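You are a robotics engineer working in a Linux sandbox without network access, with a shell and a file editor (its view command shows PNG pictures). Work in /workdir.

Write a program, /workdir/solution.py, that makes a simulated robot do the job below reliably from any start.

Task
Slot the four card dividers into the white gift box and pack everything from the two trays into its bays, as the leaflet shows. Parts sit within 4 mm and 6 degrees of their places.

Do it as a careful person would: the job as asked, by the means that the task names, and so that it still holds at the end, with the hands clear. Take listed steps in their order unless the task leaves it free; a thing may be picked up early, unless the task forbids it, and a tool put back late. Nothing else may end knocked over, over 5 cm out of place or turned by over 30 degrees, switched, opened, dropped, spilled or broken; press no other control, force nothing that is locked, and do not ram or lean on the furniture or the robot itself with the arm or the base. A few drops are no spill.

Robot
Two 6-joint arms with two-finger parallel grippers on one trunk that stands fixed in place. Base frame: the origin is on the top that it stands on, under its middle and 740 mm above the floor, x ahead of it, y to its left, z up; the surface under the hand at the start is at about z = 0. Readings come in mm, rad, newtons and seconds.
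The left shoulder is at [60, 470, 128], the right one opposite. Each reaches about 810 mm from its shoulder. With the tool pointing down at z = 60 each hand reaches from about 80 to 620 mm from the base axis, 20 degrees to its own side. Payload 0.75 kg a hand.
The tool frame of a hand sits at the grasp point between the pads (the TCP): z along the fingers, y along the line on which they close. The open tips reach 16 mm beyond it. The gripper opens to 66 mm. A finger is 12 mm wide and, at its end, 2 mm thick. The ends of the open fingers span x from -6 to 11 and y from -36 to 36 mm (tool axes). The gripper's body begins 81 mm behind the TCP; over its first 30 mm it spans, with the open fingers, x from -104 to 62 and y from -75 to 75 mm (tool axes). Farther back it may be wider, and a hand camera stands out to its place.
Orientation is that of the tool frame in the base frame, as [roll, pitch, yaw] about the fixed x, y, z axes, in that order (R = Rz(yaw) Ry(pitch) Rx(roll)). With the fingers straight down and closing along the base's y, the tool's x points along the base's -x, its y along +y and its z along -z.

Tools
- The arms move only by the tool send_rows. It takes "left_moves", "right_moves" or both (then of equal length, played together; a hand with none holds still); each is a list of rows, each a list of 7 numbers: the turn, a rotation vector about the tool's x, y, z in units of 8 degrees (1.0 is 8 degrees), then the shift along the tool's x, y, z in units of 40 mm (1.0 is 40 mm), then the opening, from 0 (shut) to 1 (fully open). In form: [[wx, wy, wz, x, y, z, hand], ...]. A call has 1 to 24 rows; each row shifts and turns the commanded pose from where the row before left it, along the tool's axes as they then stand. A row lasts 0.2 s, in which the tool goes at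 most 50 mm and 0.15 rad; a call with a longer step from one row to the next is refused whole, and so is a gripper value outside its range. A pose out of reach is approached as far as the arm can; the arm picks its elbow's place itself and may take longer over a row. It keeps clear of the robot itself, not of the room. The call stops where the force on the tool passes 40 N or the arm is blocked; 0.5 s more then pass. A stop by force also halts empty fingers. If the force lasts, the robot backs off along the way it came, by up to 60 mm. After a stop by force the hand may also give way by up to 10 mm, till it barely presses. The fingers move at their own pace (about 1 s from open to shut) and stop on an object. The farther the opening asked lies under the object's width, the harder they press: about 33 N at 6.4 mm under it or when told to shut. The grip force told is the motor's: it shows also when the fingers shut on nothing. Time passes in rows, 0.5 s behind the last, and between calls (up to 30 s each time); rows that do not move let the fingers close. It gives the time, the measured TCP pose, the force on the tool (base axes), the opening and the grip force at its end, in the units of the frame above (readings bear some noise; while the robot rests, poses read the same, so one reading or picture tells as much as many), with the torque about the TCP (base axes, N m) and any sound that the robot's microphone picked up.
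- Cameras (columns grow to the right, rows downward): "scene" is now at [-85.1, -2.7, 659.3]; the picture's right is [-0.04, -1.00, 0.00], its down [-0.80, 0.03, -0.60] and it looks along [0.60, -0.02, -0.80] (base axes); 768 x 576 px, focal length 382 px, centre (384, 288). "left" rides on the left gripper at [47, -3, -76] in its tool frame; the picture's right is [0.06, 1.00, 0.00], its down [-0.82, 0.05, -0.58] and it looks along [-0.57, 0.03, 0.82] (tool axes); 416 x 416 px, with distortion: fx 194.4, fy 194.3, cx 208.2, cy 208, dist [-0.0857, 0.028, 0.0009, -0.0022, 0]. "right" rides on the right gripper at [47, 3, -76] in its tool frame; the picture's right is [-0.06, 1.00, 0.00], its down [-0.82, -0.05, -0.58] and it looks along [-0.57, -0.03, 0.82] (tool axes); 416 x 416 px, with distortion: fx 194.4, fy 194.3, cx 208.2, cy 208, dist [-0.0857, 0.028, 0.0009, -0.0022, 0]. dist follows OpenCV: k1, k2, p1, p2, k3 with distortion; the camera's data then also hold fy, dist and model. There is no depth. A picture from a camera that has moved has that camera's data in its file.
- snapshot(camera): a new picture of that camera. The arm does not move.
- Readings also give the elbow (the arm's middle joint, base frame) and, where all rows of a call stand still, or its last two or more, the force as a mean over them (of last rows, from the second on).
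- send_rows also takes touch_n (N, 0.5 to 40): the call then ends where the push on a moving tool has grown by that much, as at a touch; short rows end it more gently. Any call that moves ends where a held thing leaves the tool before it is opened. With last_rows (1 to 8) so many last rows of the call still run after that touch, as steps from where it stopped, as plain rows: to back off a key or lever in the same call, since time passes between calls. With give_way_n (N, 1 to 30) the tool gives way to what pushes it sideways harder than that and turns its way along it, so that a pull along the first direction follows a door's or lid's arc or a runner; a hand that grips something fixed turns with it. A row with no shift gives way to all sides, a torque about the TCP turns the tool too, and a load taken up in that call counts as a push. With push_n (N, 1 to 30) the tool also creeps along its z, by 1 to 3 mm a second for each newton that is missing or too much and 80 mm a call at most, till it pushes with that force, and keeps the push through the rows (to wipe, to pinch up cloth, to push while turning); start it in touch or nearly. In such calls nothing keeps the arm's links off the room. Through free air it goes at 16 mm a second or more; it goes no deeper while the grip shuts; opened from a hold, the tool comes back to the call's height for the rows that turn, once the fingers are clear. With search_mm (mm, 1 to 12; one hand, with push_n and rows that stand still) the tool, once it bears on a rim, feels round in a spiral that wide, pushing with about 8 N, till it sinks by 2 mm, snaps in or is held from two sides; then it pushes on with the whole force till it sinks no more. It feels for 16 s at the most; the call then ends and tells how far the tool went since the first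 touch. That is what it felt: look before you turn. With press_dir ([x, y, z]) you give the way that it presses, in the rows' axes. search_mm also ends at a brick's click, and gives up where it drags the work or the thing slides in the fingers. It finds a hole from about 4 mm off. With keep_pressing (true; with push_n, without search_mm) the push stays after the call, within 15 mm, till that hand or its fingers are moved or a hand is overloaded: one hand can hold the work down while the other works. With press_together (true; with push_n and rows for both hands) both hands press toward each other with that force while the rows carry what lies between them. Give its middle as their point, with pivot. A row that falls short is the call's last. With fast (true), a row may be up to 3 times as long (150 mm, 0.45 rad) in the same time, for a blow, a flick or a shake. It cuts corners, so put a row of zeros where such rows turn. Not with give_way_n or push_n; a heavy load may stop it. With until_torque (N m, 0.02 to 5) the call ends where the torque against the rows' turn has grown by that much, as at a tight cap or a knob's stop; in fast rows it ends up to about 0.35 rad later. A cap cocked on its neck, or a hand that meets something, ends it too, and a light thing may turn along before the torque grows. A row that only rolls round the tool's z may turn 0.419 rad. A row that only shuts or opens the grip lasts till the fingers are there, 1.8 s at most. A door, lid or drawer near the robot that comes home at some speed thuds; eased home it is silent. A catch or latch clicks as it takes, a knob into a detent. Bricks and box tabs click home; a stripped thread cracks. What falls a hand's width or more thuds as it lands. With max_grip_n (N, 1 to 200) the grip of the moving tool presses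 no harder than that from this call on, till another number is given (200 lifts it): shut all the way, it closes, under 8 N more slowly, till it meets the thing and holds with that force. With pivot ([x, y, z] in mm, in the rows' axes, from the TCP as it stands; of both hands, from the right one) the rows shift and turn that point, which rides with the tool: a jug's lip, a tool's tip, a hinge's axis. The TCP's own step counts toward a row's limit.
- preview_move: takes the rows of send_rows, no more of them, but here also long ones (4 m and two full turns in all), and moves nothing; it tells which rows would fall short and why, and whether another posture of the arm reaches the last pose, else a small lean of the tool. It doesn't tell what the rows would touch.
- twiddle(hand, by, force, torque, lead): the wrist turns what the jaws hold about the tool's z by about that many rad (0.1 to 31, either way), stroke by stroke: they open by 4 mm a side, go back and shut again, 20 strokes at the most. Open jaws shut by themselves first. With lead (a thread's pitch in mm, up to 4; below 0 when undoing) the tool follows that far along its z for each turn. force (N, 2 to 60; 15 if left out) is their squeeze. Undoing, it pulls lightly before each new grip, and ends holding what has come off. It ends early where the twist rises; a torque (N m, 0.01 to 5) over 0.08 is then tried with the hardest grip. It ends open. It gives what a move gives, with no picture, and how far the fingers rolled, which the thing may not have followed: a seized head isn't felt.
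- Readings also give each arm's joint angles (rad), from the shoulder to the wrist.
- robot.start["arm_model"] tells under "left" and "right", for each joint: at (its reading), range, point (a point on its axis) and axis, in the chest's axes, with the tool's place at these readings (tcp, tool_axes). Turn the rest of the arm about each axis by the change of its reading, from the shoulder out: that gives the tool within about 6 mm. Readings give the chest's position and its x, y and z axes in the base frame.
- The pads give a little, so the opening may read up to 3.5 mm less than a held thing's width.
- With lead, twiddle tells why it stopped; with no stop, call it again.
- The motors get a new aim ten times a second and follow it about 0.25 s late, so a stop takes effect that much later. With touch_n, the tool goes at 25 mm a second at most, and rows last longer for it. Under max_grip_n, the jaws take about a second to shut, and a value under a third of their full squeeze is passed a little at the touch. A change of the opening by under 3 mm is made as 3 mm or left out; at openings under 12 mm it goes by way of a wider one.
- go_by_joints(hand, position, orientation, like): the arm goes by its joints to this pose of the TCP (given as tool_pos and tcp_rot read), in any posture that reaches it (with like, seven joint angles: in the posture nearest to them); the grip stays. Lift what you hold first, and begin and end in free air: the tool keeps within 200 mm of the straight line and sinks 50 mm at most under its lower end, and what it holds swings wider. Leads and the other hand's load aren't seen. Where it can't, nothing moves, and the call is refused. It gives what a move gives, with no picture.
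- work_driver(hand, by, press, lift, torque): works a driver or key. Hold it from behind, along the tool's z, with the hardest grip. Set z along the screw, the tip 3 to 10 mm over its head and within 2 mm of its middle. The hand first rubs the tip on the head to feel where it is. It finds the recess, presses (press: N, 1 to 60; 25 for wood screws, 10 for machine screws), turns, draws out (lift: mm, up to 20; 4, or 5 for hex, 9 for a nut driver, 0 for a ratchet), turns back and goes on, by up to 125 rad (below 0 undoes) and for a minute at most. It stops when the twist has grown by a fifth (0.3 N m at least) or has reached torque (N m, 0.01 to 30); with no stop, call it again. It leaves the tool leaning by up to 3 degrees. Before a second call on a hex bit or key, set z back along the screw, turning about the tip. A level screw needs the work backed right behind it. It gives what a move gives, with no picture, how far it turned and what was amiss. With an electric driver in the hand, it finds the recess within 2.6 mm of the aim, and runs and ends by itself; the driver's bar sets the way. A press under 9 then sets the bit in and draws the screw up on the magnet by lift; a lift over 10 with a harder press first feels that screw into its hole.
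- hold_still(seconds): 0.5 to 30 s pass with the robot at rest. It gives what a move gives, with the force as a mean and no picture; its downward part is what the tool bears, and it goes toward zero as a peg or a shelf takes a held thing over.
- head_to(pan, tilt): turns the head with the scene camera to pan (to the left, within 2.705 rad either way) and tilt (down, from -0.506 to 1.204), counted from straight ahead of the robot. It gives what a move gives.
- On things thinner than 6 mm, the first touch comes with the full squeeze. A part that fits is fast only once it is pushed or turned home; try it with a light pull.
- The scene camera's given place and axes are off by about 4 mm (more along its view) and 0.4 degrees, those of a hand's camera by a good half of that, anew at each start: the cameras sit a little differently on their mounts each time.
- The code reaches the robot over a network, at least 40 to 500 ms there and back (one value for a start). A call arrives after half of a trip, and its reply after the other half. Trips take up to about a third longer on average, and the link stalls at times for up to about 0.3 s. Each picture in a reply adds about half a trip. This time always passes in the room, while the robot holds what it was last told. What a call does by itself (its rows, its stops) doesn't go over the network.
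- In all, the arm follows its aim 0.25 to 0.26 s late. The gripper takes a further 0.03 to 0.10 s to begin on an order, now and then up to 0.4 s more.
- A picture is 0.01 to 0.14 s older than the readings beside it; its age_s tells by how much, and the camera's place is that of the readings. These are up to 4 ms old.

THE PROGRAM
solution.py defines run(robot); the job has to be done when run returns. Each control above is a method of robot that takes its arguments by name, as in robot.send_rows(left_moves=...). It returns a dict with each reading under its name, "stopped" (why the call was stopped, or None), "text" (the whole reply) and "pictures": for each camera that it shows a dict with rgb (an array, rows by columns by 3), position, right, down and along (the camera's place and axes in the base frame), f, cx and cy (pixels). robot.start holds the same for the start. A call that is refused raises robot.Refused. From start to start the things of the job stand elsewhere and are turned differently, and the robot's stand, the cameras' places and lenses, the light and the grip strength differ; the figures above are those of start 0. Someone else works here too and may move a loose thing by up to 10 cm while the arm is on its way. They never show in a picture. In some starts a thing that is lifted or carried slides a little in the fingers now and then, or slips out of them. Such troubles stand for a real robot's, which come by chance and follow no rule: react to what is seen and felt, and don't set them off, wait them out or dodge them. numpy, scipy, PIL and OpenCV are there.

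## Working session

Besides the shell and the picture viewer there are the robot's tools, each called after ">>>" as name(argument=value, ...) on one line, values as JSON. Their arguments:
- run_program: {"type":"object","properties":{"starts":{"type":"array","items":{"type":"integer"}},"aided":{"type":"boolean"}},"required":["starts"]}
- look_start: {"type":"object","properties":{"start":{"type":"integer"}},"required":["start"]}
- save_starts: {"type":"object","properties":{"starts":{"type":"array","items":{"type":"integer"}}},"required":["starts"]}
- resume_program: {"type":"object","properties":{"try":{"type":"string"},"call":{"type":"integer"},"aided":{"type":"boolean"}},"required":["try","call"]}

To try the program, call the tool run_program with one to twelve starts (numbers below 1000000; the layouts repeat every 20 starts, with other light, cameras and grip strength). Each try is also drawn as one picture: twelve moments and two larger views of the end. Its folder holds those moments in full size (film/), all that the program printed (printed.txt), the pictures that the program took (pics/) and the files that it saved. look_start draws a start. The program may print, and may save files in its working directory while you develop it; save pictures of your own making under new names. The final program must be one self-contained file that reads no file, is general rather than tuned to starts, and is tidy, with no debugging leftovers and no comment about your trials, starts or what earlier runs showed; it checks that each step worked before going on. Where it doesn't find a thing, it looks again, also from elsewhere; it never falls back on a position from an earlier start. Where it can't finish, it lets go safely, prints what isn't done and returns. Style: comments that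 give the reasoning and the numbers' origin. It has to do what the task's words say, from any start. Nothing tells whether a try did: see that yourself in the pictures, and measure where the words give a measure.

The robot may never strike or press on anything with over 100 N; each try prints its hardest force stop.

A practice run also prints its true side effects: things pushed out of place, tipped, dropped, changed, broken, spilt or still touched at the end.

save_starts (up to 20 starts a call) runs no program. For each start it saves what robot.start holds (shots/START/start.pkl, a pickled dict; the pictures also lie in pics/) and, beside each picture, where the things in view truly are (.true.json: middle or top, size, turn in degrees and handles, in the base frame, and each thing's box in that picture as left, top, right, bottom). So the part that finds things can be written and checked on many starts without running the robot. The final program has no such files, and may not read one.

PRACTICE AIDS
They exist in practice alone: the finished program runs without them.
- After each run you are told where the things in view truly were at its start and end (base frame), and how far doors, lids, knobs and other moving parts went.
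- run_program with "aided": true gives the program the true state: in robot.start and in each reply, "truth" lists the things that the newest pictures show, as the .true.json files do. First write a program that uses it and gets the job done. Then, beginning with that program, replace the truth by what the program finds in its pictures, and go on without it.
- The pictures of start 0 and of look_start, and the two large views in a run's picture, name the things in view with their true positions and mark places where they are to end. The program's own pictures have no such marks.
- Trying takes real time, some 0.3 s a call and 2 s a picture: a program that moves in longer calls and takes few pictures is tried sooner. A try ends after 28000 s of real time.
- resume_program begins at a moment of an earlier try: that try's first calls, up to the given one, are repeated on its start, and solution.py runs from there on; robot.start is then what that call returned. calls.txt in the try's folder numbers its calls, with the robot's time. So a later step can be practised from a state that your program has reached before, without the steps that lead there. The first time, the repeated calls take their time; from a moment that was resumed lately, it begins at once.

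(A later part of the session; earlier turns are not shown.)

```bash
cd /workdir && ls && wc -l src/*.py shim.py && cat build.py && cat shim.py
```

```text
all
an1.py
an2.py
an3.py
an4.py
an5.py
an6.py
an7.py
an8.py
base.py
build.py
bundle.py
cal7.pkl
cams.pkl
cams0.pkl
cams7.pkl
dev.py
ed.py
f1.txt
f2.txt
fake.py
fit7.pkl
fitb0.pkl
fitb7.pkl
fric.pkl
kin.py
lk.py
lm.py
lz.py
mont.py
o0.txt
pics
runs
shapes_dev.py
shim.py
shots
sl.sh
solution.py
src
src_016
src_old
start0
t1.py
t10.py
t11.py
t12.py
t13.py
t14.py
t15.py
t16.py
t17.py
t18.py
t19.py
t2.py
t20.py
t21.py
t22.py
t23.py
t24.py
t25.py
t26.py
t27.py
t28.py
t3.py
t4.py
t5.py
t6.py
t7.py
t8.py
t9.py
v
x1.py
x2.py
x3.py
x4.py
x5.py
  250 src/a_geom.py
  163 src/b_view.py
   99 src/c_things.py
  186 src/d_arm.py
  110 src/e_find.py
  282 src/f_world.py
  127 src/g_rig.py
  159 src/h_survey.py
  139 src/i_plan.py
  222 src/j_skills.py
   96 src/k_job.py
  105 shim.py
 1938 total
import sys,glob
src=''.join(open(f).read() for f in sorted(glob.glob('/workdir/src/[a-z]_*.py')))
for f in sys.argv[1:]: src+='\n\n'+open(f).read()
open('/workdir/solution.py','w').write(src)
compile(src,'solution.py','exec')
# ---- development shim
import pickle, time, traceback, functools
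np.set_printoptions(precision=1, suppress=True, linewidth=200)
LOG=open('log.txt','w');CALLS=[0];NOW=[0.0];LOOKS=[];TRUTH=[None];RIG=[None]
def log(*a): print('[%d %.0fs]'%(CALLS[0],NOW[0]),*a,file=LOG,flush=True)
class Counting:
    def __init__(s,r): s.r=r;s.start=r.start;s.Refused=r.Refused
    def __getattr__(s,n):
        f=getattr(s.r,n)
        def g(**k):
            CALLS[0]+=1;r=f(**k);NOW[0]=r.get('t',NOW[0])
            if n=='snapshot': TRUTH[0]=r.get('truth')
            if n!='snapshot' and not r.get('stopped') is None: log('STOPPED',r['stopped'])
            if r.get('heard'): log('SOUND',r['heard'])
            return r
        return g
def state(w,full=False):
    d=dict(arms=[{k:(v.copy() if hasattr(v,'copy') else v) for k,v in vars(a).items()} for a in w.arms],head=w.head.copy(),
      things=[dict({k:v for k,v in vars(t).items() if k not in('shape','holder')},grip=t.grip and dict(vars(t.grip)),holder=None if t.holder is None else t.holder.side if isinstance(t.holder,Arm) else w.things.index(t.holder)) for t in w.things],
      tints={None if k is None else k.side:v for k,v in w.tints.items()},calls=CALLS[0])
    d['doubt']=w.doubt.copy() if full else np.zeros(0)
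    return d
def restore(d):
    w=World.__new__(World);w.arms=[]
    for v in d['arms']:
        a=Arm.__new__(Arm);vars(a).update({k:(x.copy() if hasattr(x,'copy') else x) for k,x in v.items()});w.arms.append(a)
    side={a.side:a for a in w.arms};w.head=d['head'];w.doubt=d['doubt'].copy();w.things=[]
    for v in d['things']:
        t=Thing(v['kind'],v['at']);vars(t).update(v);w.things.append(t)
        if t.grip: t.grip=Grip(**t.grip)
    for t in w.things: t.holder=side[t.holder] if isinstance(t.holder,str) else None if t.holder is None else w.things[t.holder]
    w.tints={side.get(k):v for k,v in d['tints'].items()}
    return w
def st6(T): return step_of(T)*[1,1,1,1/DEG,1/DEG,1/DEG]
_look=World.look;_agree=agreement;LAST={}
def agreement(view,outline,fit,number):
    if len(set(outline.body))>1: LAST.update(uv=outline.uv,fit=fit)
    return _agree(view,outline,fit,number)
def look(self,picture,arm,*a,**k):
    before=state(self,True);c0=self.camera(arm)[0].copy();v=_look(self,picture,arm,*a,**k);n=len(LOOKS);LOOKS.append(0)
    log('look',n,arm.side if arm else 'scene','fit %.2f innov %.1f %.2f'%(v.fit,*apart(c0,v.T)),' '.join('%s:%.2f'%(t.kind[:5],t.match) for t in self.things if t.points>25 and t.match<0.2)[:70])
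    pic=dict(picture,rgb=cv2.imencode('.png',np.asarray(picture['rgb']))[1])
    np.savez_compressed('look%03d.npz'%n,d=np.frombuffer(pickle.dumps(dict(before=before,after=state(self),pic=pic,arm=arm.side if arm else None,uv=LAST.get('uv'),fit=LAST.get('fit'),truth=TRUTH[0])),np.uint8))
    return v
World.look=look
NAMES={'box':'white gift box','insert':'bottle insert','bottle':'gift bottle','battery':'spare battery','charger':'travel charger','tube':'cream gift tube','cable':'coiled cable','tea':'tea carton'}
def true_off(w,thing):
    """true middle and believed middle in the box frame"""
    tr=TRUTH[0]
    if not tr: return ''
    tr=tr['things'] if isinstance(tr,dict) else tr
    c=[t for t in tr if t['name']==NAMES.get(thing.kind,thing.kind)];b=[t for t in tr if t['name']=='white gift box']
    if not c: return ''
    t=min(c,key=lambda t:np.linalg.norm(t['centre']-thing.middle));B=w.box.pose
    sh=(b[0]['centre']-w.box.middle)*[1,1,0] if b else 0
    return 'TRUE %s yaw %d tilt %d est %s'%(apply(inv(B),t['centre']-sh),(t['yaw']+(0 if thing.kind=='short divider' else 90)-yaw_of(B)+90)%180-90,t['tilt'],apply(inv(B),thing.middle))
def wrap(owner,name,before=None,after=None):
    f=getattr(owner,name) if owner else globals()[name]
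    @functools.wraps(f)
    def g(*a,**k):
        s=before(*a,**k) if before else None
        r=f(*a,**k)
        if after: after(r,s,*a,**k)
        return r
    setattr(owner,name,g) if owner else globals().update({name:g})
_ti=Trouble.__init__
Trouble.__init__=lambda s,m:(log('TROUBLE',m),_ti(s,m))[1]
wrap(World,'chase',lambda w,v,t,d:(t.pose,t.match),lambda r,s,w,v,t,d:r and log('CHASED',t.kind,'from %.2f by'%s[1],st6(inv(s[0])@t.pose)))
wrap(Rig,'follow',None,lambda r,s,rig,a,t,d:log(' follow',t.kind[:5],'%.2f/%d'%(t.match,t.points),'on %.2f'%(rig.world.support(rig.world.ground(t.middle),100) if rig.world.ground(t.middle) else 1),true_off(rig.world,t)))
wrap(None,'seek',lambda w,v,t,*a:(t.pose,t.match),lambda r,s,w,v,t,*a:log('SEEK',t.kind,'%.2f'%s[1],r,st6(inv(s[0])@t.pose),t.middle))
wrap(None,'take',lambda rig,a,t,g:log('== take',t.kind,a.side,t.middle,'grip',g.tool[:3,3],Rotation.from_matrix((g.tool@DOWN)[:3,:3]).as_euler('xyz',degrees=True)))
wrap(None,'seat_in_hand',lambda w,a,t,g:log('gripped',a.width,a.squeeze,st6(inv(t.pose@g.tool)@a.pose)))
wrap(Delivery,'plan',None,lambda r,s,d:log('release',st6(d.release),'bottom %.1f'%d.bottom(),'at',d.place.local[:3,3]))
def _insp(r,s,d):
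    z=lowest(*d.thing.body);log('inspect z %.1f'%z,'off',st6(inv(d.aim(z)@d.thing.local)@d.thing.pose),'miss %.1f'%d.miss(z),'slid %.1f'%d.slide_since(s),'inhand',st6(d.thing.local@d.thing.grip.tool)[[0,2,4]])
wrap(Delivery,'inspect',lambda d:d.thing.local,_insp)
wrap(Delivery,'let_go',None,lambda r,s,d:log('PLACED',d.thing.kind,'%.2f/%d'%(d.thing.match,d.thing.points),st6(inv(d.place.pose)@d.thing.pose)))
def _fing(r,s,rig,arm,opening,force=None):
    t=rig.held(arm)
    if TRUTH[0] and t and opening>0: rig.picture(arm);log(' opened',true_off(rig.world,t))
wrap(Rig,'fingers',None,_fing)
def _cp(rig,step,packed):
    n=PACKING.index(step);pickle.dump((state(rig.world,True),[rig.world.things.index(t) for t in packed]),open('cp%02d.pkl'%n,'wb'));log('CHECKPOINT',n)
wrap(None,'pack_step',_cp)
def _fin(r,s,rig):
    w=rig.world;rig.look(None)
    for t in w.things:
        if t.rides_on(w.box): log('FINAL',t.kind,st6(inv(w.box.pose)@t.pose),'%.2f'%t.match)
    pickle.dump(state(w,True),open('final.pkl','wb'))
wrap(None,'finish',None,_fin)
wrap(None,'route',lambda *a:time.process_time(),lambda r,s,*a:log('route %.1f s'%(time.process_time()-s),r[2].local[:3,3]))
_run=run;RESUME=None;UNTIL=99
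def run(robot):
    global take_stock,pack_step,Rig
    if RESUME:
        d,done=pickle.load(open('/workdir/runs/%s/cp%02d.pkl'%RESUME,'rb'));_ps=pack_step;CALLS[0]=d['calls']
        def init(rig,r):
            rig.robot=r;rig.world=restore(d);rig.arms=rig.world.arms;r.start=dict(r.start,pictures=pickle.load(open('/workdir/shots/0/start.pkl','rb'))['pictures'])
            for t in rig.world.things: t.shape=SHAPES[t.kind]
        Rig.__init__=init;take_stock=lambda rig:None
        def pack_step(rig,step,packed):
            n=PACKING.index(step)
            if n<RESUME[1]: packed[rig.world.things[done[n]]]=place_for(rig.world,*step)
            elif n<UNTIL: _ps(rig,step,packed)
    _run(Counting(robot))
```

```bash
cd /workdir && cat src/j_skills.py src/k_job.py
```

```text
# ----------------------------------------------------------------------------
# Taking and putting
# ----------------------------------------------------------------------------
def holds(arm, thing):
    """The pads give a little, so the opening reads somewhat less than the thing's width."""
    return max(thing.grip.width - 6, 0.6) < arm.width < thing.grip.width + 4


def check_hold(arm, thing):
    if not holds(arm, thing):
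        raise Trouble('the %s is not in the hand' % thing.kind)


def seat_in_hand(world, arm, thing, grip):
    """The pads centre a thing and turn it parallel to them; along them it stays as it lay."""
    world.hand_over(thing, arm)
    world.loosen(thing.at, seen_from(thing.local, np.eye(4), spread((0.3, 3, 0.3), (2, 0.3, 3))))
    squared = [1, 3, 5]
    noise = spread(0.3, (0.4, 0, 0.3) if thing.kind.endswith('divider') else 1.0)[squared][:, squared]
    world.learn((adjoint(thing.local) @ world.block(thing.at))[squared], -step_of(thing.local @ grip.tool)[squared], noise)


def take(rig, arm, thing, grip):
    """Come down on a thing in stages, making sure at each that it is still there, and lift it."""
    world, planned = rig.world, thing.pose

    def tool(height=0.0):
        return raised(thing.pose @ grip.tool, height)

    def check(least):
        rig.follow([arm], thing, resting(thing.shape, thing.pose, 8, 6, 1, 1))
        if apart(thing.pose, planned)[0] > 6:
            world.hand_over(thing, None)  # it stays where it was seen, even if its tray has moved too
            raise Trouble('the %s has moved' % thing.kind)
        if world.support(thing) < least:
            raise Trouble('the %s is not where it was' % thing.kind)

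    rig.travel(arm, tool(50))
    check(0.28)
    # The insert's holes leave the fingers less room than is seen from outside.
    extras = (10,) if thing.kind == 'insert' else (24, 18, 12)
    extra = next((extra for extra in extras if room(world, thing, tool(), min(OPEN, grip.width + extra)) > 2), 6)
    top = apply(thing.pose, thing.shape.corners)[:, 2].max()
    rig.move(arm, [rig.above(arm, tool(), top + 6)], pace=15)
    rig.fingers(arm, grip.width + extra)
    check(0.25)
    if rig.creep(arm, tool(), 8) > 2.5:
        raise Trouble('the fingers met something above the %s' % thing.kind)
    check(0.15)
    thing.grip = grip
    rig.fingers(arm, 0, grip.force)
    check_hold(arm, thing)
    seat_in_hand(world, arm, thing, grip)
    start = arm.pose
    rig.move(arm, [raised(start, 15)], pace=4)
    rig.move(arm, [raised(start, 50)], pace=15)
    check_hold(arm, thing)


def watch_point(rig, arm, thing, T):
    """The pose of the free hand from which it sees most of a thing that the other holds at T."""
    world, free = rig.world, rig.other(arm)
    working = hand_bodies(T, arm.width) + hand_bodies(raised(T, 60), arm.width)
    bodies = [(thing.shape, T @ thing.local)] + world.bodies(thing) + working[:4]
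    view, best = View(rig.robot.start['pictures'][free.side]), (0, None)
    for yaw, pitch in itertools.product((30, 60, 90), (-25, -45)):
        for distance in range(220, 460, 30):
            X = viewpoint(free, apply(T @ thing.local, thing.shape.middle), -free.sign * yaw, pitch, distance)
            hand = hand_bodies(X, OPEN)
            if reaches(free, X, 0) and apply(X, FINGERTIPS)[:, 2].min() > 105 and gap(hand, working, 30) >= 30:
                view.T = X @ free.mount
                best = max(best, (len(Outline(view, bodies + hand, [0]).uv), X), key=lambda item: item[0])
                break
    return best[1]


# The stops on the way down into the box: the height of the thing's underside, and the sideways miss
# that is allowed there. A strict stop lies just above each edge that a thing could catch on (the rim
# at 62, ribs and dividers at 40, the insert at 34, the notches at 22), and a mere check 8 mm below it.
ANY = 99.0
SNUG_STOPS = [(68, 2.0), (57, ANY), (52, ANY), (43.5, 0.8), (32, ANY)]
STOPS = {'short divider': SNUG_STOPS, 'long divider': SNUG_STOPS + [(25.5, 1.2), (14, ANY)], 'insert': SNUG_STOPS,
         'bottle': [(72, 2.0), (50, ANY), (37.5, 0.8), (26, ANY)]}
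LOOSE_STOPS = [(72, 2.0), (44, 1.5)]
# A divider is only 2 mm shorter than the box is wide. Turned a little, it passes the rim with 7 mm to
# spare, and the walls centre it as it is turned back. The insert passes the rim 3 mm off the wall.
ENTRIES = {'short divider': pose(yaw=15), 'long divider': pose(yaw=12), 'insert': pose(y=3)}


class Delivery:
    """Lowering the held thing to a place and letting go of it."""

    def __init__(self, rig, arm, place):
        self.rig, self.world, self.arm, self.place = rig, rig.world, arm, place
        self.thing, self.cameras = rig.held(arm), [arm]
        self.snug = self.thing.kind in SNUG and place.holder is not None
        self.entry = ENTRIES.get(self.thing.kind, pose()) if self.snug else pose()
        if np.linalg.norm(self.entry[:3, 3]) == 0 and yaw_of(place.pose @ inv(self.thing.local) @ DOWN) > 0:
            self.entry = inv(self.entry)  # of the two ways to turn, the one that unwinds the wrist
        self.plan()

    def plan(self):
        """Choose the pose in which to let go, for the thing as it now sits in the fingers."""
        thing = self.thing
        self.seat = thing.local
        grip = Grip(inv(self.seat), thing.grip.width, thing.grip.force, 0)
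        self.release = landing(self.world, self.arm, thing, grip, self.place.pose, 75, spare=0)[1]
        if self.release is None:
            raise Trouble('there is no room for the %s' % thing.kind)

    def bottom(self):
        return lowest(self.thing.shape, self.place.pose @ self.release)

    def aim(self, height):
        """The tool's pose for a height of the thing's underside."""
        entry = between(pose(), self.entry, np.clip((height - 52) / 5, 0, 1))
        return raised(self.place.pose @ entry @ self.release, height - self.bottom()) @ inv(self.thing.local)

    def slide_since(self, seat):
        corners = self.thing.shape.corners
        return np.linalg.norm(apply(self.thing.local, corners) - apply(seat, corners), axis=1).max()

    def inspect(self):
        """Look at the thing and its place. The box is light and may have been nudged."""
        world, thing = self.world, self.thing
        check_hold(self.arm, thing)
        world.loosen(thing.at, in_fingers(thing, 0.1, 0.1))
        world.loosen(world.box.at, spread((0.5, 0.5, 0), (0, 0, 0.2)))
        self.rig.follow(self.cameras, thing, in_fingers(thing, 5, 6))

    def miss(self, height):
        """The largest sideways offset of the thing's corners from where they should be."""
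        corners = apply(self.thing.local, self.thing.shape.corners)
        return np.abs((apply(self.arm.pose, corners) - apply(self.aim(height), corners)) @ self.place.pose[:3, :2]).max()

    def approach(self):
        """Bring the thing over its place. One camera can't tell depth, so the free hand watches from the side."""
        rig, arm = self.rig, self.arm
        rig.travel(arm, within_reach(arm, self.aim(98 if self.place.holder else self.bottom() + 30)))
        watch = watch_point(rig, arm, self.thing, self.aim(max(40, self.bottom()))) if self.place.holder else None
        if watch is not None:
            rig.travel(rig.other(arm), watch)
            self.cameras.append(rig.other(arm))
        self.world.loosen(self.thing.at, in_fingers(self.thing, 0.6, 0.4))
        self.inspect()
        if self.slide_since(self.seat) > 2:
            self.plan()

    def lower(self):
        """Go from stop to stop. After a miss, rise a little and come down again; after a catch, go back."""
        stops = STOPS.get(self.thing.kind, LOOSE_STOPS) if self.place.holder else [(self.bottom() + 14, ANY)]
        last = (self.bottom() + 0.5, ANY if self.snug or not self.place.holder else 1.2)
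        stops = [stop for stop in stops if stop[0] > last[0] + 6] + [last]
        at, misses = 0, 0
        for _ in range(len(stops) + 10):
            (height, play), seat = stops[at], self.thing.local
            self.rig.creep(self.arm, self.aim(height), 5 if self.snug else 8)
            self.inspect()
            if self.thing.middle[2] - apply(self.aim(height) @ self.thing.local, self.thing.shape.middle)[2] > 2.5 or (
                    self.slide_since(seat) > 4):
                at = max(0, at - 1)
            elif self.miss(height) > play * (1 + misses / 4):
                misses += 1
            elif at + 1 < len(stops):
                at, misses = at + 1, 0
                continue
            else:
                return
            self.rig.move(self.arm, [within_reach(self.arm, self.aim(stops[at][0] + 8.5))], pace=4)
        raise Trouble('the %s does not go into its place' % self.thing.kind)

    def let_go(self):
        """Open a little, draw the fingers out, and see where the thing has come to rest."""
        rig, world, arm, thing = self.rig, self.world, self.arm, self.thing
        rig.fingers(arm, thing.grip.width + LET_GO + (2 if thing.grip.width < 10 else 0))
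        doubt = resting(thing.shape, self.place.pose, *((0.5, 0.3, 0.2, 0.2) if self.snug else (2, 2, 0.3, 0.4)))
        world.put(thing, self.place.holder, self.place.local, doubt)
        start = arm.pose
        rig.move(arm, [raised(start, 20)], pace=5)
        rig.move(arm, [rig.above(arm, raised(start, 45), RIM + 35)], pace=20)
        rig.fingers(arm, OPEN)
        for other in world.known(thing):
            if other.holder is world.box and other.kind not in SNUG and gap([thing.body], [other.body], 6) < 6:
                world.loosen(other.at, resting(other.shape, other.pose, 1, 0.7))
        rig.follow(self.cameras, thing, resting(thing.shape, thing.pose, 5, 5, 4, 5))

    def run(self):
        self.approach()
        self.lower()
        self.let_go()


def carry(rig, thing, goal):
    """One leg of a thing's way to its goal. If it sits badly in the hand, it is put down for a new grip."""
    world, place = rig.world, goal
    if thing.holder not in rig.arms:
        arm, grip, place = route(world, thing, goal)
        rig.park(rig.other(arm))
        take(rig, arm, thing, grip)
    for place in [place] + stopovers(world, thing):
        try:
            delivery = Delivery(rig, thing.holder, place)
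        except Trouble:
            continue
        return delivery.run()
    raise Trouble('there is no room to put the %s down' % thing.kind)


def withdraw(rig):
    """After a trouble: note what has slipped from the fingers, and lift both hands clear."""
    for arm in rig.arms:
        thing = rig.held(arm)
        if thing is not None and not holds(arm, thing):
            rig.world.hand_over(thing, None)
            thing.lost, thing = True, None
        if thing is None and 0.6 < arm.width < OPEN - 2:
            rig.fingers(arm, max(arm.opening, arm.width + LET_GO))
        rig.move(arm, [rig.above(arm, arm.pose, CLEAR)], pace=10)
        if thing is None and arm.opening < OPEN:
            rig.fingers(arm, OPEN)


# ----------------------------------------------------------------------------
# The job
# ----------------------------------------------------------------------------
BACK, FRONT = 33.25, -60.75           # the middles of the bays behind and before the long divider
BAYS = (104.9, 57.8, -11.25, -92.65)  # and from left to right
# The leaflet's steps in their order, with the places in the box. Within a step, what stands by a wall goes first.
PACKING = [
    ('short divider', 0, SLOTS_Y[2], 0), ('short divider', 0, SLOTS_Y[1], 0), ('short divider', 0, SLOTS_Y[0], 0),
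    ('long divider', SLOT_X, 0, 0),
    ('tube', BACK, BAYS[0], 0), ('tube', BACK, BAYS[1], 0),
    ('charger', FRONT, BAYS[0], 0), ('charger', FRONT, BAYS[1], 0), ('insert', FRONT, BAYS[3], 0),
    ('dental kit', BACK - 1.2, BAYS[2] + 29, 0), ('cotton buds', BACK - 1.2, BAYS[2] - 29, 0), ('comb', BACK, BAYS[2], 0),
    ('cable', FRONT, BAYS[2] + 21.25, 0), ('tea', FRONT, BAYS[2] - 21.25, 0),
    ('towel', BACK, BAYS[2] + 21, 16.5), ('towel', BACK, BAYS[2] - 21, 16.5),
    ('battery', BACK, BAYS[3] - 15.5, 0), ('battery', BACK, BAYS[3] + 16.5, 0),
    ('bottle', FRONT, BAYS[3] - 16.1, 0), ('bottle', FRONT, BAYS[3] + 16.1, 0),
]


def place_for(world, kind, x, y, z):
    """A bottle goes into the insert's hole, wherever the insert has come to stand."""
    if kind == 'bottle':
        return Place(world.of_kind('insert')[0], pose(0, y - BAYS[3]))
    return Place(world.box, pose(x, y, FLOOR + z))


def lies_within(thing, place, distance, angle):
    T = inv(place.pose) @ thing.pose
    turn = tilt_of(T) if thing.shape.is_round else apart(pose(), T)[1]
    return turn < angle and np.linalg.norm(apply(T, thing.shape.middle) - thing.shape.middle) < distance


def pack(rig, thing, place):
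    """Bring a thing to its place. After any trouble, take stock again and go on from how things then stand."""
    def arrived():
        return thing.holder not in rig.arms and lies_within(thing, place, 8, 12)

    trouble = None
    for _ in range(12):
        try:
            if trouble:
                withdraw(rig)
                review(rig)
            trouble = None
            if not arrived():
                carry(rig, thing, place)
            if arrived():
                return
        except Trouble as news:
            trouble = news
    raise trouble or Trouble('the %s does not stay in its place' % thing.kind)


def pack_step(rig, step, packed):
    """Pack the nearest thing that is left of a step's kind."""
    world, kind = rig.world, step[0]
    place = place_for(world, *step)
    left = [thing for thing in world.of_kind(kind) if thing not in packed]
    if not left:
        raise Trouble('no %s was found' % kind)
    thing = min(left, key=lambda thing: apart(thing.pose, world.box.pose)[0])
    pack(rig, thing, place)
    packed[thing] = place


def finish(rig):
    """Put down what is still held, and take the hands away."""
    withdraw(rig)
    for arm in rig.arms:
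        thing = rig.held(arm)
        if thing is not None:
            T = pose(125, arm.sign * 90)
            rig.travel(arm, raised(T, 20) @ inv(thing.local))
            rig.creep(arm, T @ inv(thing.local))
            rig.fingers(arm, OPEN)
            rig.world.hand_over(thing, None)
        rig.park(arm)


def run(robot):
    rig, packed = Rig(robot), {}
    try:
        take_stock(rig)
        for step in PACKING:
            pack_step(rig, step, packed)
    except Trouble as trouble:
        print('Stopped: %s. Not packed: %s.' % (trouble, ', '.join(step[0] for step in PACKING[len(packed):])))
    try:
        finish(rig)
    except Trouble as trouble:
        print('The hands could not be taken away: %s.' % trouble)
    for thing, place in packed.items():
        if not lies_within(thing, place, 4, 6):
            print('The %s does not seem to sit exactly in its place.' % thing.kind)
```

```bash
cd /workdir && cat src/a_geom.py src/b_view.py src/c_things.py
```

```text
import itertools

import cv2
import numpy as np
from scipy.linalg import block_diag
from scipy.spatial import ConvexHull
from scipy.spatial.transform import Rotation

DEG = np.pi / 180


class Trouble(Exception):
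    """A step did not work out; the text says which."""


# ----------------------------------------------------------------------------
# Poses: 4 x 4 matrices, lengths in mm
# ----------------------------------------------------------------------------
def pose(x=0.0, y=0.0, z=0.0, yaw=0.0, pitch=0.0, roll=0.0):
    """A pose from a place and from turns in degrees (roll first, yaw last)."""
    T = np.eye(4)
    T[:3, :3] = Rotation.from_euler('xyz', [roll, pitch, yaw], degrees=True).as_matrix()
    T[:3, 3] = x, y, z
    return T


def inv(T):
    out = np.eye(4)
    out[:3, :3] = T[:3, :3].T
    out[:3, 3] = -T[:3, :3].T @ T[:3, 3]
    return out


def apply(T, points):
    return np.asarray(points, float) @ T[:3, :3].T + T[:3, 3]


def twist(step):
    """The pose of a small step: a shift in mm and a rotation vector."""
    T = np.eye(4)
    T[:3, :3] = cv2.Rodrigues(np.array(step[3:], float))[0]
    T[:3, 3] = step[:3]
    return T


def step_of(T):
    return np.r_[T[:3, 3], Rotation.from_matrix(T[:3, :3]).as_rotvec()]


def adjoint(T):
    """Turns a small step of the frame T into the same motion of the frame it is given in."""
    out = np.zeros((6, 6))
    out[:3, :3] = out[3:, 3:] = T[:3, :3]
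    out[:3, 3:] = np.cross(T[:3, 3], T[:3, :3].T).T
    return out


def shifted(T, shift):
    out = T.copy()
    out[:3, 3] += shift
    return out


def raised(T, height):
    return shifted(T, (0, 0, height))


def between(A, B, share):
    return A @ twist(share * step_of(inv(A) @ B))


def apart(A, B):
    """The distance in mm and the angle in degrees between two poses."""
    step = step_of(inv(A) @ B)
    return np.linalg.norm(step[:3]), np.linalg.norm(step[3:]) / DEG


def yaw_of(T):
    return np.arctan2(T[1, 0], T[0, 0]) / DEG


def tilt_of(T):
    return np.arccos(min(1.0, T[2, 2])) / DEG


def unit(v):
    return v / np.maximum(np.linalg.norm(v, axis=-1, keepdims=True), 1e-9)


def spread(shift, turn):
    """The covariance of a step, from standard deviations in mm and in degrees."""
    return np.diag(np.r_[np.broadcast_to(shift, 3), np.broadcast_to(turn, 3) * DEG] ** 2)


def seen_from(T, frame, doubt):
    """The covariance of a step of T, from that of a frame that moves with it."""
    change = adjoint(inv(T) @ frame)
    return change @ doubt @ change.T


def about(point, turn):
    """The motion that turns about a point."""
    return pose(*point) @ turn @ inv(pose(*point))


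# ----------------------------------------------------------------------------
# Shapes: every thing is a few convex solids with a rough colour
# ----------------------------------------------------------------------------
class Solid:
    """The convex hull of some points, with samples along its edges."""

    def __init__(self, points, colour=(30, 30, 30), spacing=2.0):
        self.points = np.array(points, float)
        self.colour, self.spacing = np.array(colour, float), spacing
        hull = ConvexHull(self.points)
        self.planes = np.unique(np.round(hull.equations, 5) + 0.0, axis=0)
        self.low, self.high = self.points.min(0), self.points.max(0)
        self.middle = (self.low + self.high) / 2
        self.radius = np.linalg.norm(self.points - self.middle, axis=1).max()
        rows = []
        for face, (corners, beside) in enumerate(zip(hull.simplices, hull.neighbors)):
            for k, other in enumerate(beside):
                n1, n2 = hull.equations[face, :3], hull.equations[other, :3]
                if other < face or n1 @ n2 > 0.9999:
                    continue
                a, b = np.delete(corners, k)
                length = np.linalg.norm(self.points[a] - self.points[b])
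                count = max(1, int(round(length / spacing)))
                rows += [[a, b, (i + 0.5) / count, length / count, *n1, *n2] for i in range(count)]
        self.samples = np.array(rows)

    def edges(self):
        """Rows of place, direction, length, and the normals of the two faces."""
        a, b = (self.points[self.samples[:, k].astype(int)] for k in (0, 1))
        return np.c_[a + (b - a) * self.samples[:, 2:3], unit(b - a), self.samples[:, 3:]]

    def enter(self, origin, rays):
        """How far along each ray it is hit (inf: missed), and the normal there."""
        outside = self.planes[:, :3] @ origin + self.planes[:, 3]
        slope = rays @ self.planes[:, :3].T
        slope[np.abs(slope) < 1e-9] = 1e-9
        far = -outside / slope
        way_in = np.where(slope < 0, far, -np.inf)
        face = way_in.argmax(1)
        near = way_in[np.arange(len(rays)), face]
        hit = (near > 0) & (near <= np.where(slope > 0, far, np.inf).min(1))
        return np.where(hit, near, np.inf), self.planes[face, :3]


def block(xs, ys, zs, colour=(30, 30, 30), round_off=0.0, spacing=2.0):
    """A cuboid; its edges may be rounded off with a radius."""
    if not round_off:
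        return Solid(list(itertools.product(xs, ys, zs)), colour, spacing)
    ball = [(1, 0, 0), (0, 1, 0), (0, 0, 1), (.707, .707, 0), (.707, 0, .707), (0, .707, .707)]
    limits = np.sort([xs, ys, zs], axis=1)
    points = []
    for corner in itertools.product((0, 1), repeat=3):
        sign = 2 * np.array(corner) - 1
        points += [limits[range(3), corner] + sign * round_off * (np.array(b) - 1) for b in ball]
    return Solid(points, colour, spacing)


def ring(rx, ry, count=20):
    turn = (np.arange(count) + 0.5) * 2 * np.pi / count
    return np.c_[rx * np.cos(turn), ry * np.sin(turn)]


def turned(profile, colour, y=0.0):
    """A round solid about z, from (radius, height) pairs."""
    return Solid([(u, y + v, z) for r, z in profile for u, v in ring(r, r)], colour)


class Shape:
    def __init__(self, solids, is_round=False):
        self.solids, self.is_round = solids, is_round  # a round shape doesn't show a turn about its z
        self.edges = np.vstack([s.edges() for s in solids])
        self.corners = np.vstack([s.points for s in solids])
        self.frame = np.vstack([self.corners, self.edges[:, :3]])
        self.low, self.high = self.corners.min(0), self.corners.max(0)
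        self.middle = (self.low + self.high) / 2
        self.radius = np.linalg.norm(self.corners - self.middle, axis=1).max()

    def distance(self, points, limit):
        """How far the nearest of the points lies outside (below 0: inside), up to a limit."""
        points = points[((points > self.low - limit) & (points < self.high + limit)).all(1)]
        for solid in self.solids if len(points) else ():
            near = points[((points > solid.low - limit) & (points < solid.high + limit)).all(1)]
            if len(near):
                limit = min(limit, (near @ solid.planes[:, :3].T + solid.planes[:, 3]).max(1).min())
        return limit


def joined(bodies):
    """One shape from several (shape, pose) bodies."""
    return Shape([Solid(apply(T, solid.points), solid.colour, solid.spacing) for shape, T in bodies
                  for solid in shape.solids])


def lowest(shape, T):
    return apply(T, shape.corners)[:, 2].min()


def gap(some, others, limit=10.0):
    """The least distance between two lists of (shape, pose) bodies, up to a limit."""
    for (a, A), (b, B) in itertools.product(some, others):
        T = inv(B) @ A
        middle = apply(T, a.middle)
        if np.linalg.norm(middle - np.clip(middle, b.low, b.high)) < a.radius + max(limit, 0):
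            reach = max(limit, 0.1)
            limit = min(limit, b.distance(apply(T, a.frame), reach), a.distance(apply(inv(T), b.frame), reach))
    return limit


def near_sphere(origin, rays, middle, radius):
    to = middle - origin
    along = rays @ to
    return (to @ to - along ** 2 < radius ** 2) & (along > -radius)


TABLE = (175, 143, 80)
DARK = 20.0  # added to colours before their log, so that grain in black parts makes no edges


def shaded(colour, up):
    """The light comes from above, so faces are the brighter the more they look up."""
    return colour * (0.55 + 0.45 * np.maximum(up, 0))[:, None]


def cast(bodies, origin, rays):
    """Trace unit rays through (shape, pose) bodies and onto the table.

    Gives the depth, the number of the body hit (-1: none) and the log of the colour there.
    """
    depth = np.where(rays[:, 2] < -1e-3, -origin[2] / np.minimum(rays[:, 2], -1e-3), np.inf)
    owner = np.full(len(rays), -1)
    colour = np.tile(TABLE, (len(rays), 1)).astype(float)
    for number, (shape, T) in enumerate(bodies):
        close = np.flatnonzero(near_sphere(origin, rays, apply(T, shape.middle), shape.radius))
        if not len(close):
            continue
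        start, local = apply(inv(T), origin), rays[close] @ T[:3, :3]
        for solid in shape.solids:
            near = near_sphere(start, local, solid.middle, solid.radius)
            if near.any():
                far, normal = solid.enter(start, local[near])
                first = far < depth[close[near]]
                some = close[near][first]
                depth[some], owner[some] = far[first], number
                colour[some] = shaded(solid.colour, normal[first] @ T[2, :3])
    return depth, owner, np.log(colour + DARK)


# ----------------------------------------------------------------------------
# Pictures, and the edges of shapes in them
# ----------------------------------------------------------------------------
class View:
    """One picture. T is the camera's pose (x right, y down, z along)."""

    def __init__(self, picture):
        self.rgb = np.asarray(picture['rgb'])
        self.smooth = cv2.GaussianBlur(self.rgb.astype(np.float32), (0, 0), 0.5) + np.float32(DARK)
        self.f = np.array([picture['f'], picture.get('fy', picture['f'])], float)
        # The centre is given from the picture's corner; arrays count from the first pixel's middle.
        self.centre = np.array([picture['cx'], picture['cy']], float) - 0.5
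        self.dist = np.asarray(picture.get('dist', np.zeros(5)), float)
        axes = np.array([picture['right'], picture['down'], picture['along']], float).T
        self.T = np.eye(4)
        self.T[:3, :3] = Rotation.from_matrix(axes).as_matrix()
        self.T[:3, 3] = picture['position']
        # Only the hands' cameras distort, and the gripper's body may cover their last rows.
        self.size = np.array(self.rgb.shape[1::-1]) * (1, 0.87 if self.dist.any() else 1)

    def pixel(self, points):
        """Project points that are given in the camera's own axes."""
        depth = np.maximum(points[..., 2], 1.0)
        x, y = points[..., 0] / depth, points[..., 1] / depth
        if self.dist.any():
            # Far outside the lens's field its polynomial means nothing, so it is capped there.
            r2 = np.minimum(x * x + y * y, 3.0)
            k1, k2, p1, p2, k3 = self.dist
            gain = 1 + r2 * (k1 + r2 * (k2 + r2 * k3))
            x, y = (x * gain + 2 * p1 * x * y + p2 * (r2 + 2 * x * x),
                    y * gain + 2 * p2 * x * y + p1 * (r2 + 2 * y * y))
        return np.stack([x, y], -1) * self.f + self.centre

    def project(self, points):
        return self.pixel(apply(inv(self.T), points))

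    def sees(self, uv, margin=3):
        return ((uv >= margin) & (uv <= self.size - 1 - margin)).all(-1)


def sample(image, uv):
    """An image's values between its pixels. OpenCV takes the places in rows of limited length."""
    flat = uv.reshape(-1, 2).astype(np.float32)
    padded = np.r_[flat, np.zeros((-len(flat) % 1024 or 1024, 2), np.float32)].reshape(-1, 1024, 2)
    values = cv2.remap(image, padded, None, cv2.INTER_LINEAR, borderMode=cv2.BORDER_REPLICATE)
    return values.reshape(-1, *image.shape[2:])[:len(flat)].reshape(*uv.shape[:-1], *image.shape[2:])


class Outline:
    """Points on the visible edges of the wanted bodies, as a view should show them.

    For each point: its body, its place on that body, its pixel, the edge's normal in the
    picture, and the colours and bodies expected before and behind the edge along that normal.
    """

    def __init__(self, view, bodies, wanted, spacing=3.0):
        origin, rows = view.T[:3, 3], []
        for number in wanted:
            shape, T = bodies[number]
            e = shape.edges
            sight = e[:, :3] - apply(inv(T), origin)
            front1, front2 = (sight * e[:, 7:10]).sum(1) < 0, (sight * e[:, 10:13]).sum(1) < 0
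            crease = (e[:, 7:10] * e[:, 10:13]).sum(1) < 0.6
            index = np.flatnonzero((front1 != front2) | (crease & front1))
            to_camera = inv(view.T) @ T
            P, tangent = apply(to_camera, e[index, :3]), e[index, 3:6] @ to_camera[:3, :3].T
            uv = view.pixel(P)
            run = (view.pixel(P + 0.1 * tangent) - uv) * 10
            length = np.linalg.norm(run, axis=1) * e[index, 6] * ((P[:, 2] > 15) & view.sees(uv))
            keep = np.diff(np.floor(np.r_[0, np.cumsum(length)] / spacing)) > 0
            rows.append(np.c_[np.full(len(P), number), index, e[index, :3], P, tangent, uv, unit(run)][keep])
        rows = np.vstack(rows)
        body, P, uv = rows[:, 0].astype(int), rows[:, 5:8], rows[:, 11:13]
        normal = np.c_[-rows[:, 14], rows[:, 13]]
        across = unit(np.cross(P, rows[:, 8:11]))
        across *= np.sign(((view.pixel(P + 0.1 * across) - uv) * normal).sum(1))[:, None]
        # One ray meets the edge, and one passes 0.6 px to either side of it.
        rays = np.vstack([unit(unit(P) + side * 0.6 / view.f[0] * across) for side in (0, -1, 1)])
        rays = rays @ view.T[:3, :3].T
        depth, owner, colour = cast(bodies, origin, rays)
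        depth, owner, colour = depth.reshape(3, -1), owner.reshape(3, -1), colour.reshape(3, -1, 3)
        distance = np.linalg.norm(P, axis=1)
        change = colour[2] - colour[1]
        contrast = np.linalg.norm(change, axis=1) / np.sqrt(3)
        keep = (depth[0] > distance - 0.8) & (contrast > 0.08) & (owner[1:] == body).any(0)
        # Where a thing stands on something, its edge is lost in the shade of the corner.
        foot = (rows[:, 4] < 1.5) & (depth[1:].max(0) < distance + 5)
        keep &= ~foot
        self.body, self.index, self.local = body[keep], rows[keep, 1].astype(int), rows[keep, 2:5]
        self.uv, self.normal = uv[keep], normal[keep]
        self.colours, self.owners = colour[1:, keep], owner[1:, keep]
        self.change, self.contrast = unit(change[keep]) / np.sqrt(3), contrast[keep]

    def keep(self, which):
        for name in ('body', 'index', 'local', 'uv', 'normal', 'change', 'contrast'):
            setattr(self, name, getattr(self, name)[which])
        self.colours, self.owners = self.colours[:, which], self.owners[:, which]

    def points(self, bodies):
        poses = np.array([T for _, T in bodies])[self.body]
        return np.einsum('nij,nj->ni', poses[:, :3, :3], self.local) + poses[:, :3, 3]

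    def motion(self, view, bodies):
        """Project anew; tell how far each point moves along its normal for a step of its body
        and for one of the camera."""
        P = apply(inv(view.T), self.points(bodies))
        self.uv = view.pixel(P)
        pull = np.stack([((view.pixel(P + 0.05 * axis) - self.uv) * self.normal).sum(1) / 0.05
                         for axis in np.eye(3)], 1)
        turns = np.array([T[:3, :3] for _, T in bodies])[self.body]
        on_body = np.einsum('nji,nj->ni', turns, pull @ view.T[:3, :3].T)
        by_turn = np.cross(self.local, on_body)
        by_turn[np.array([shape.is_round for shape, _ in bodies])[self.body], 2] = 0
        return np.c_[on_body, by_turn], -np.c_[pull, np.cross(P, pull)]

    def seen(self, view):
        """The log of the colours that the picture has on both sides of each point."""
        return np.log(sample(view.smooth, np.stack([self.uv + k * self.normal for k in (-1.5, 1.5)]))) - view.tint

    def find_edges(self, view, reach):
        """Up to four edges within reach px of each point: their offsets and worth (0 to 1)."""
        reach = np.broadcast_to(reach, len(self.uv))[:, None]
        far = np.ceil(reach.max(initial=1.0)) + 1
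        offsets = np.arange(-far, far + 0.1, 0.5)
        along = np.c_[self.normal[:, 1], -self.normal[:, 0]]
        line = self.uv[:, None] + self.normal[:, None] * offsets[:, None]
        profile = sum(sample(view.smooth, line + along[:, None] * k) for k in (-1.2, 0, 1.2)) / 3
        # Blur acts on the plain values, so they place an edge; their log weighs it, in shade too.
        plain, log = (np.einsum('nkc,nc->nk', values, self.change) for values in (profile, np.log(profile)))
        slope = plain[:, 2:] - plain[:, :-2]
        before, here, after = slope[:, :-2], slope[:, 1:-1], slope[:, 2:]
        bend = np.minimum(before - 2 * here + after, -1e-9)
        place = offsets[2:-2] + 0.25 * np.clip((before - after) / bend, -1, 1)
        # A sharp edge spreads over about 3 px, and shade may take half of its contrast.
        strong = np.clip(self.contrast / 7, 0.025, 0.09)[:, None]
        worth = np.clip((log[:, 3:-1] - log[:, 1:-3] - 0.008) / strong, 0, 1)
        worth *= (here >= before) & (here > after) & (np.abs(place) <= reach) & view.sees(line[:, 2:-2], 1)
        best = np.argsort(-worth * (1 - 0.05 * np.abs(place) / reach), axis=1)[:, :4]
        return np.take_along_axis(place, best, 1), np.take_along_axis(worth, best, 1)


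def settle(design, places, worth, information, offset, widths):
    """Robust least squares: the step that puts the points on edges found near them.

    Each point is shared among its edges by how well they agree; the width of that agreement
    shrinks from pass to pass. `information` and `offset` are the prior: the weight of, and the
    way back to, what was believed before. Also gives the new information and each point's fit.
    """
    step = np.zeros(design.shape[1])
    for width in widths:
        width = np.broadcast_to(width, len(places))
        miss = places - (design @ step)[:, None]
        share = worth * np.exp(-0.5 * (miss / width[:, None]) ** 2)
        share /= share.sum(1, keepdims=True) + 0.25
        # Errors along one edge go together: seven points count as one of 0.4 px.
        weight = share.sum(1) / (7 * np.maximum(0.4, 0.5 * width) ** 2)
        aim = (share * places).sum(1) / (share.sum(1) + 1e-9)
        normal = design.T @ (design * weight[:, None]) + information
        step = np.linalg.solve(normal, design.T @ (weight * aim) + information @ offset)
    miss = places - (design @ step)[:, None]
    return step, normal, (worth * np.exp(-0.5 * (miss / 0.9) ** 2)).max(1, initial=0)


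# ----------------------------------------------------------------------------
# The kit. Sizes are measured from close pictures. Each frame has its origin in the middle of
# the thing's underside, with the axes it has in the packed box: x to the back, y to the left.
# ----------------------------------------------------------------------------
WHITE, BOARD, CARD, BLACK = (235, 230, 220), (255, 246, 230), (215, 185, 140), (45, 43, 40)
BOX_X, BOX_Y, RIM, WALL = 95.0, 129.5, 62.0, 2.5
FLOOR = 4.0                                   # of the box and of the trays
SLOTS_Y, SLOT_X = (81.3, 34.3, -56.8), -27.5  # the middles between the pairs of guide ribs
CARD_TOP = FLOOR + 36


def box_shape():
    x, y = BOX_X - WALL, BOX_Y - WALL
    solids = [block((-x, x), (-y, y), (0, FLOOR), (205, 198, 185), spacing=20)]
    for s in (-1, 1):
        solids += [block((s * x, s * BOX_X), (-BOX_Y, BOX_Y), (0, RIM), BOARD),
                   block((-BOX_X, BOX_X), (s * y, s * BOX_Y), (0, RIM), BOARD)]
        for k in (-1, 1):
            solids += [block((s * x, s * (x - 3)), (slot + 2.4 * k, slot + 4.8 * k), (FLOOR, CARD_TOP), WHITE)
                       for slot in SLOTS_Y]
            solids.append(block((SLOT_X + 2.4 * k, SLOT_X + 4.8 * k), (s * y, s * (y - 3)), (FLOOR, CARD_TOP), WHITE))
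    return Shape(solids)


def tray_shape():
    solids = [block((-139, 139), (-139, 139), (0, FLOOR), (98, 88, 78), spacing=20)]
    for s in (-1, 1):
        solids += [block((s * 133.2, s * 140), (-137, 137), (0, 11), (92, 64, 45), 2, 4),
                   block((-137, 137), (s * 133.2, s * 140), (0, 11), (92, 64, 45), 2, 4)]
    return Shape(solids)


def short_divider_shape():
    """It has a notch from above, with a flared mouth, where the long divider crosses."""
    solids = [block((-91.3, 91.3), (-1.5, 1.5), (0, 18), CARD)]
    for s in (-1, 1):
        side = [(s * 91.3, 1), (s * 91.3, 36), (SLOT_X + s * 2.2, 1), (SLOT_X + s * 2.2, 33), (SLOT_X + s * 3.9, 36)]
        solids.append(Solid([(x, y, z) for x, z in side for y in (-1.5, 1.5)], CARD))
    return Shape(solids)


def long_divider_shape():
    """It has three slits from below."""
    ends = [126] + [slot + s * 2.2 for slot in SLOTS_Y for s in (1, -1)] + [-126]
    return Shape([block((-1.5, 1.5), (-126, 126), (18, 36), CARD)]
                 + [block((-1.5, 1.5), ends[i:i + 2], (0, 35), CARD) for i in (0, 2, 4, 6)])


def tube_shape():
    """As it lies: on its shoulder and its crimp, the axis sloping by 4.7 degrees."""
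    lying = pose(z=10.3, pitch=4.7)
    cap = [(x, u, v) for x in (-56, -38) for u, v in ring(11.5, 11.5)]
    body = [(-36, u, v) for u, v in ring(12.3, 12.3)] + list(itertools.product([56], (-19.5, 19.5), (-0.4, 0.4)))
    return Shape([Solid(apply(lying, cap), BLACK), Solid(apply(lying, body), WHITE)])


def cable_shape():
    """An oval coil of twelve pieces, with a black strap across it."""
    section = [(0, 3), (0, 14), (0.8, 16), (2.5, 16.7), (4.3, 16), (5.1, 14), (5.1, 3), (2.5, 1)]
    turns = np.arange(13) * np.pi / 6
    coil = [Solid([((27.5 - d) * np.cos(u), (19 - d) * np.sin(u), z) for u in turns[i:i + 2] for d, z in section],
                  (205, 198, 180)) for i in range(12)]
    strap = Solid([(x, u, 9 + v) for x in (-4.1, 4.1) for u, v in ring(20, 9, 12)], BLACK)
    return joined([(Shape(coil + [strap]), pose(0.8, 1.3))])  # the turns lie a little off the bundle's middle


def brick(length, width, height, colour, round_off=0.0):
    return block((-length / 2, length / 2), (-width / 2, width / 2), (0, height), colour, round_off)


def towel_shape():
    towel = brick(108, 40.6, 18, (255, 250, 240), 4)
    band = [(x, y * 1.01, z * 1.01) for x in (-12, 12) for _, y, z in towel.points]
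    return Shape([towel, Solid(band, (210, 168, 110))])


SHAPES = {
    'box': box_shape(),
    'tray': tray_shape(),
    'short divider': short_divider_shape(),
    'long divider': long_divider_shape(),
    'tube': tube_shape(),
    'charger': Shape([brick(48, 33, 24, WHITE, 2.5)]),
    # The insert's two holes are drawn as dark discs.
    'insert': Shape([brick(54, 66, 30, (215, 188, 140))]
                    + [turned([(15.5, 29), (15.5, 30.1)], (95, 75, 50), y) for y in (-16.1, 16.1)]),
    'dental kit': Shape([brick(112, 27, 16.5, (88, 150, 130))]),
    'comb': Shape([brick(112, 27, 16.5, (215, 135, 150))]),
    'cotton buds': Shape([brick(112, 27, 16.5, (130, 165, 75))]),
    'cable': cable_shape(),
    'tea': Shape([brick(54, 38, 30, (220, 195, 50))]),
    'towel': towel_shape(),
    'battery': Shape([brick(100, 28, 64, (58, 95, 172), 3.5),
                      block((-42, 42), (-14.05, -13), (6, 56), (175, 178, 175), spacing=100)]),  # its label
    'bottle': Shape([turned([(14.3, 0), (14.3, 56.5), (10, 66)], (145, 82, 40)), turned([(10, 66), (10, 84)], BLACK),
                     turned([(14.4, 9), (14.4, 43.5)], (230, 200, 150))], is_round=True),
}
```

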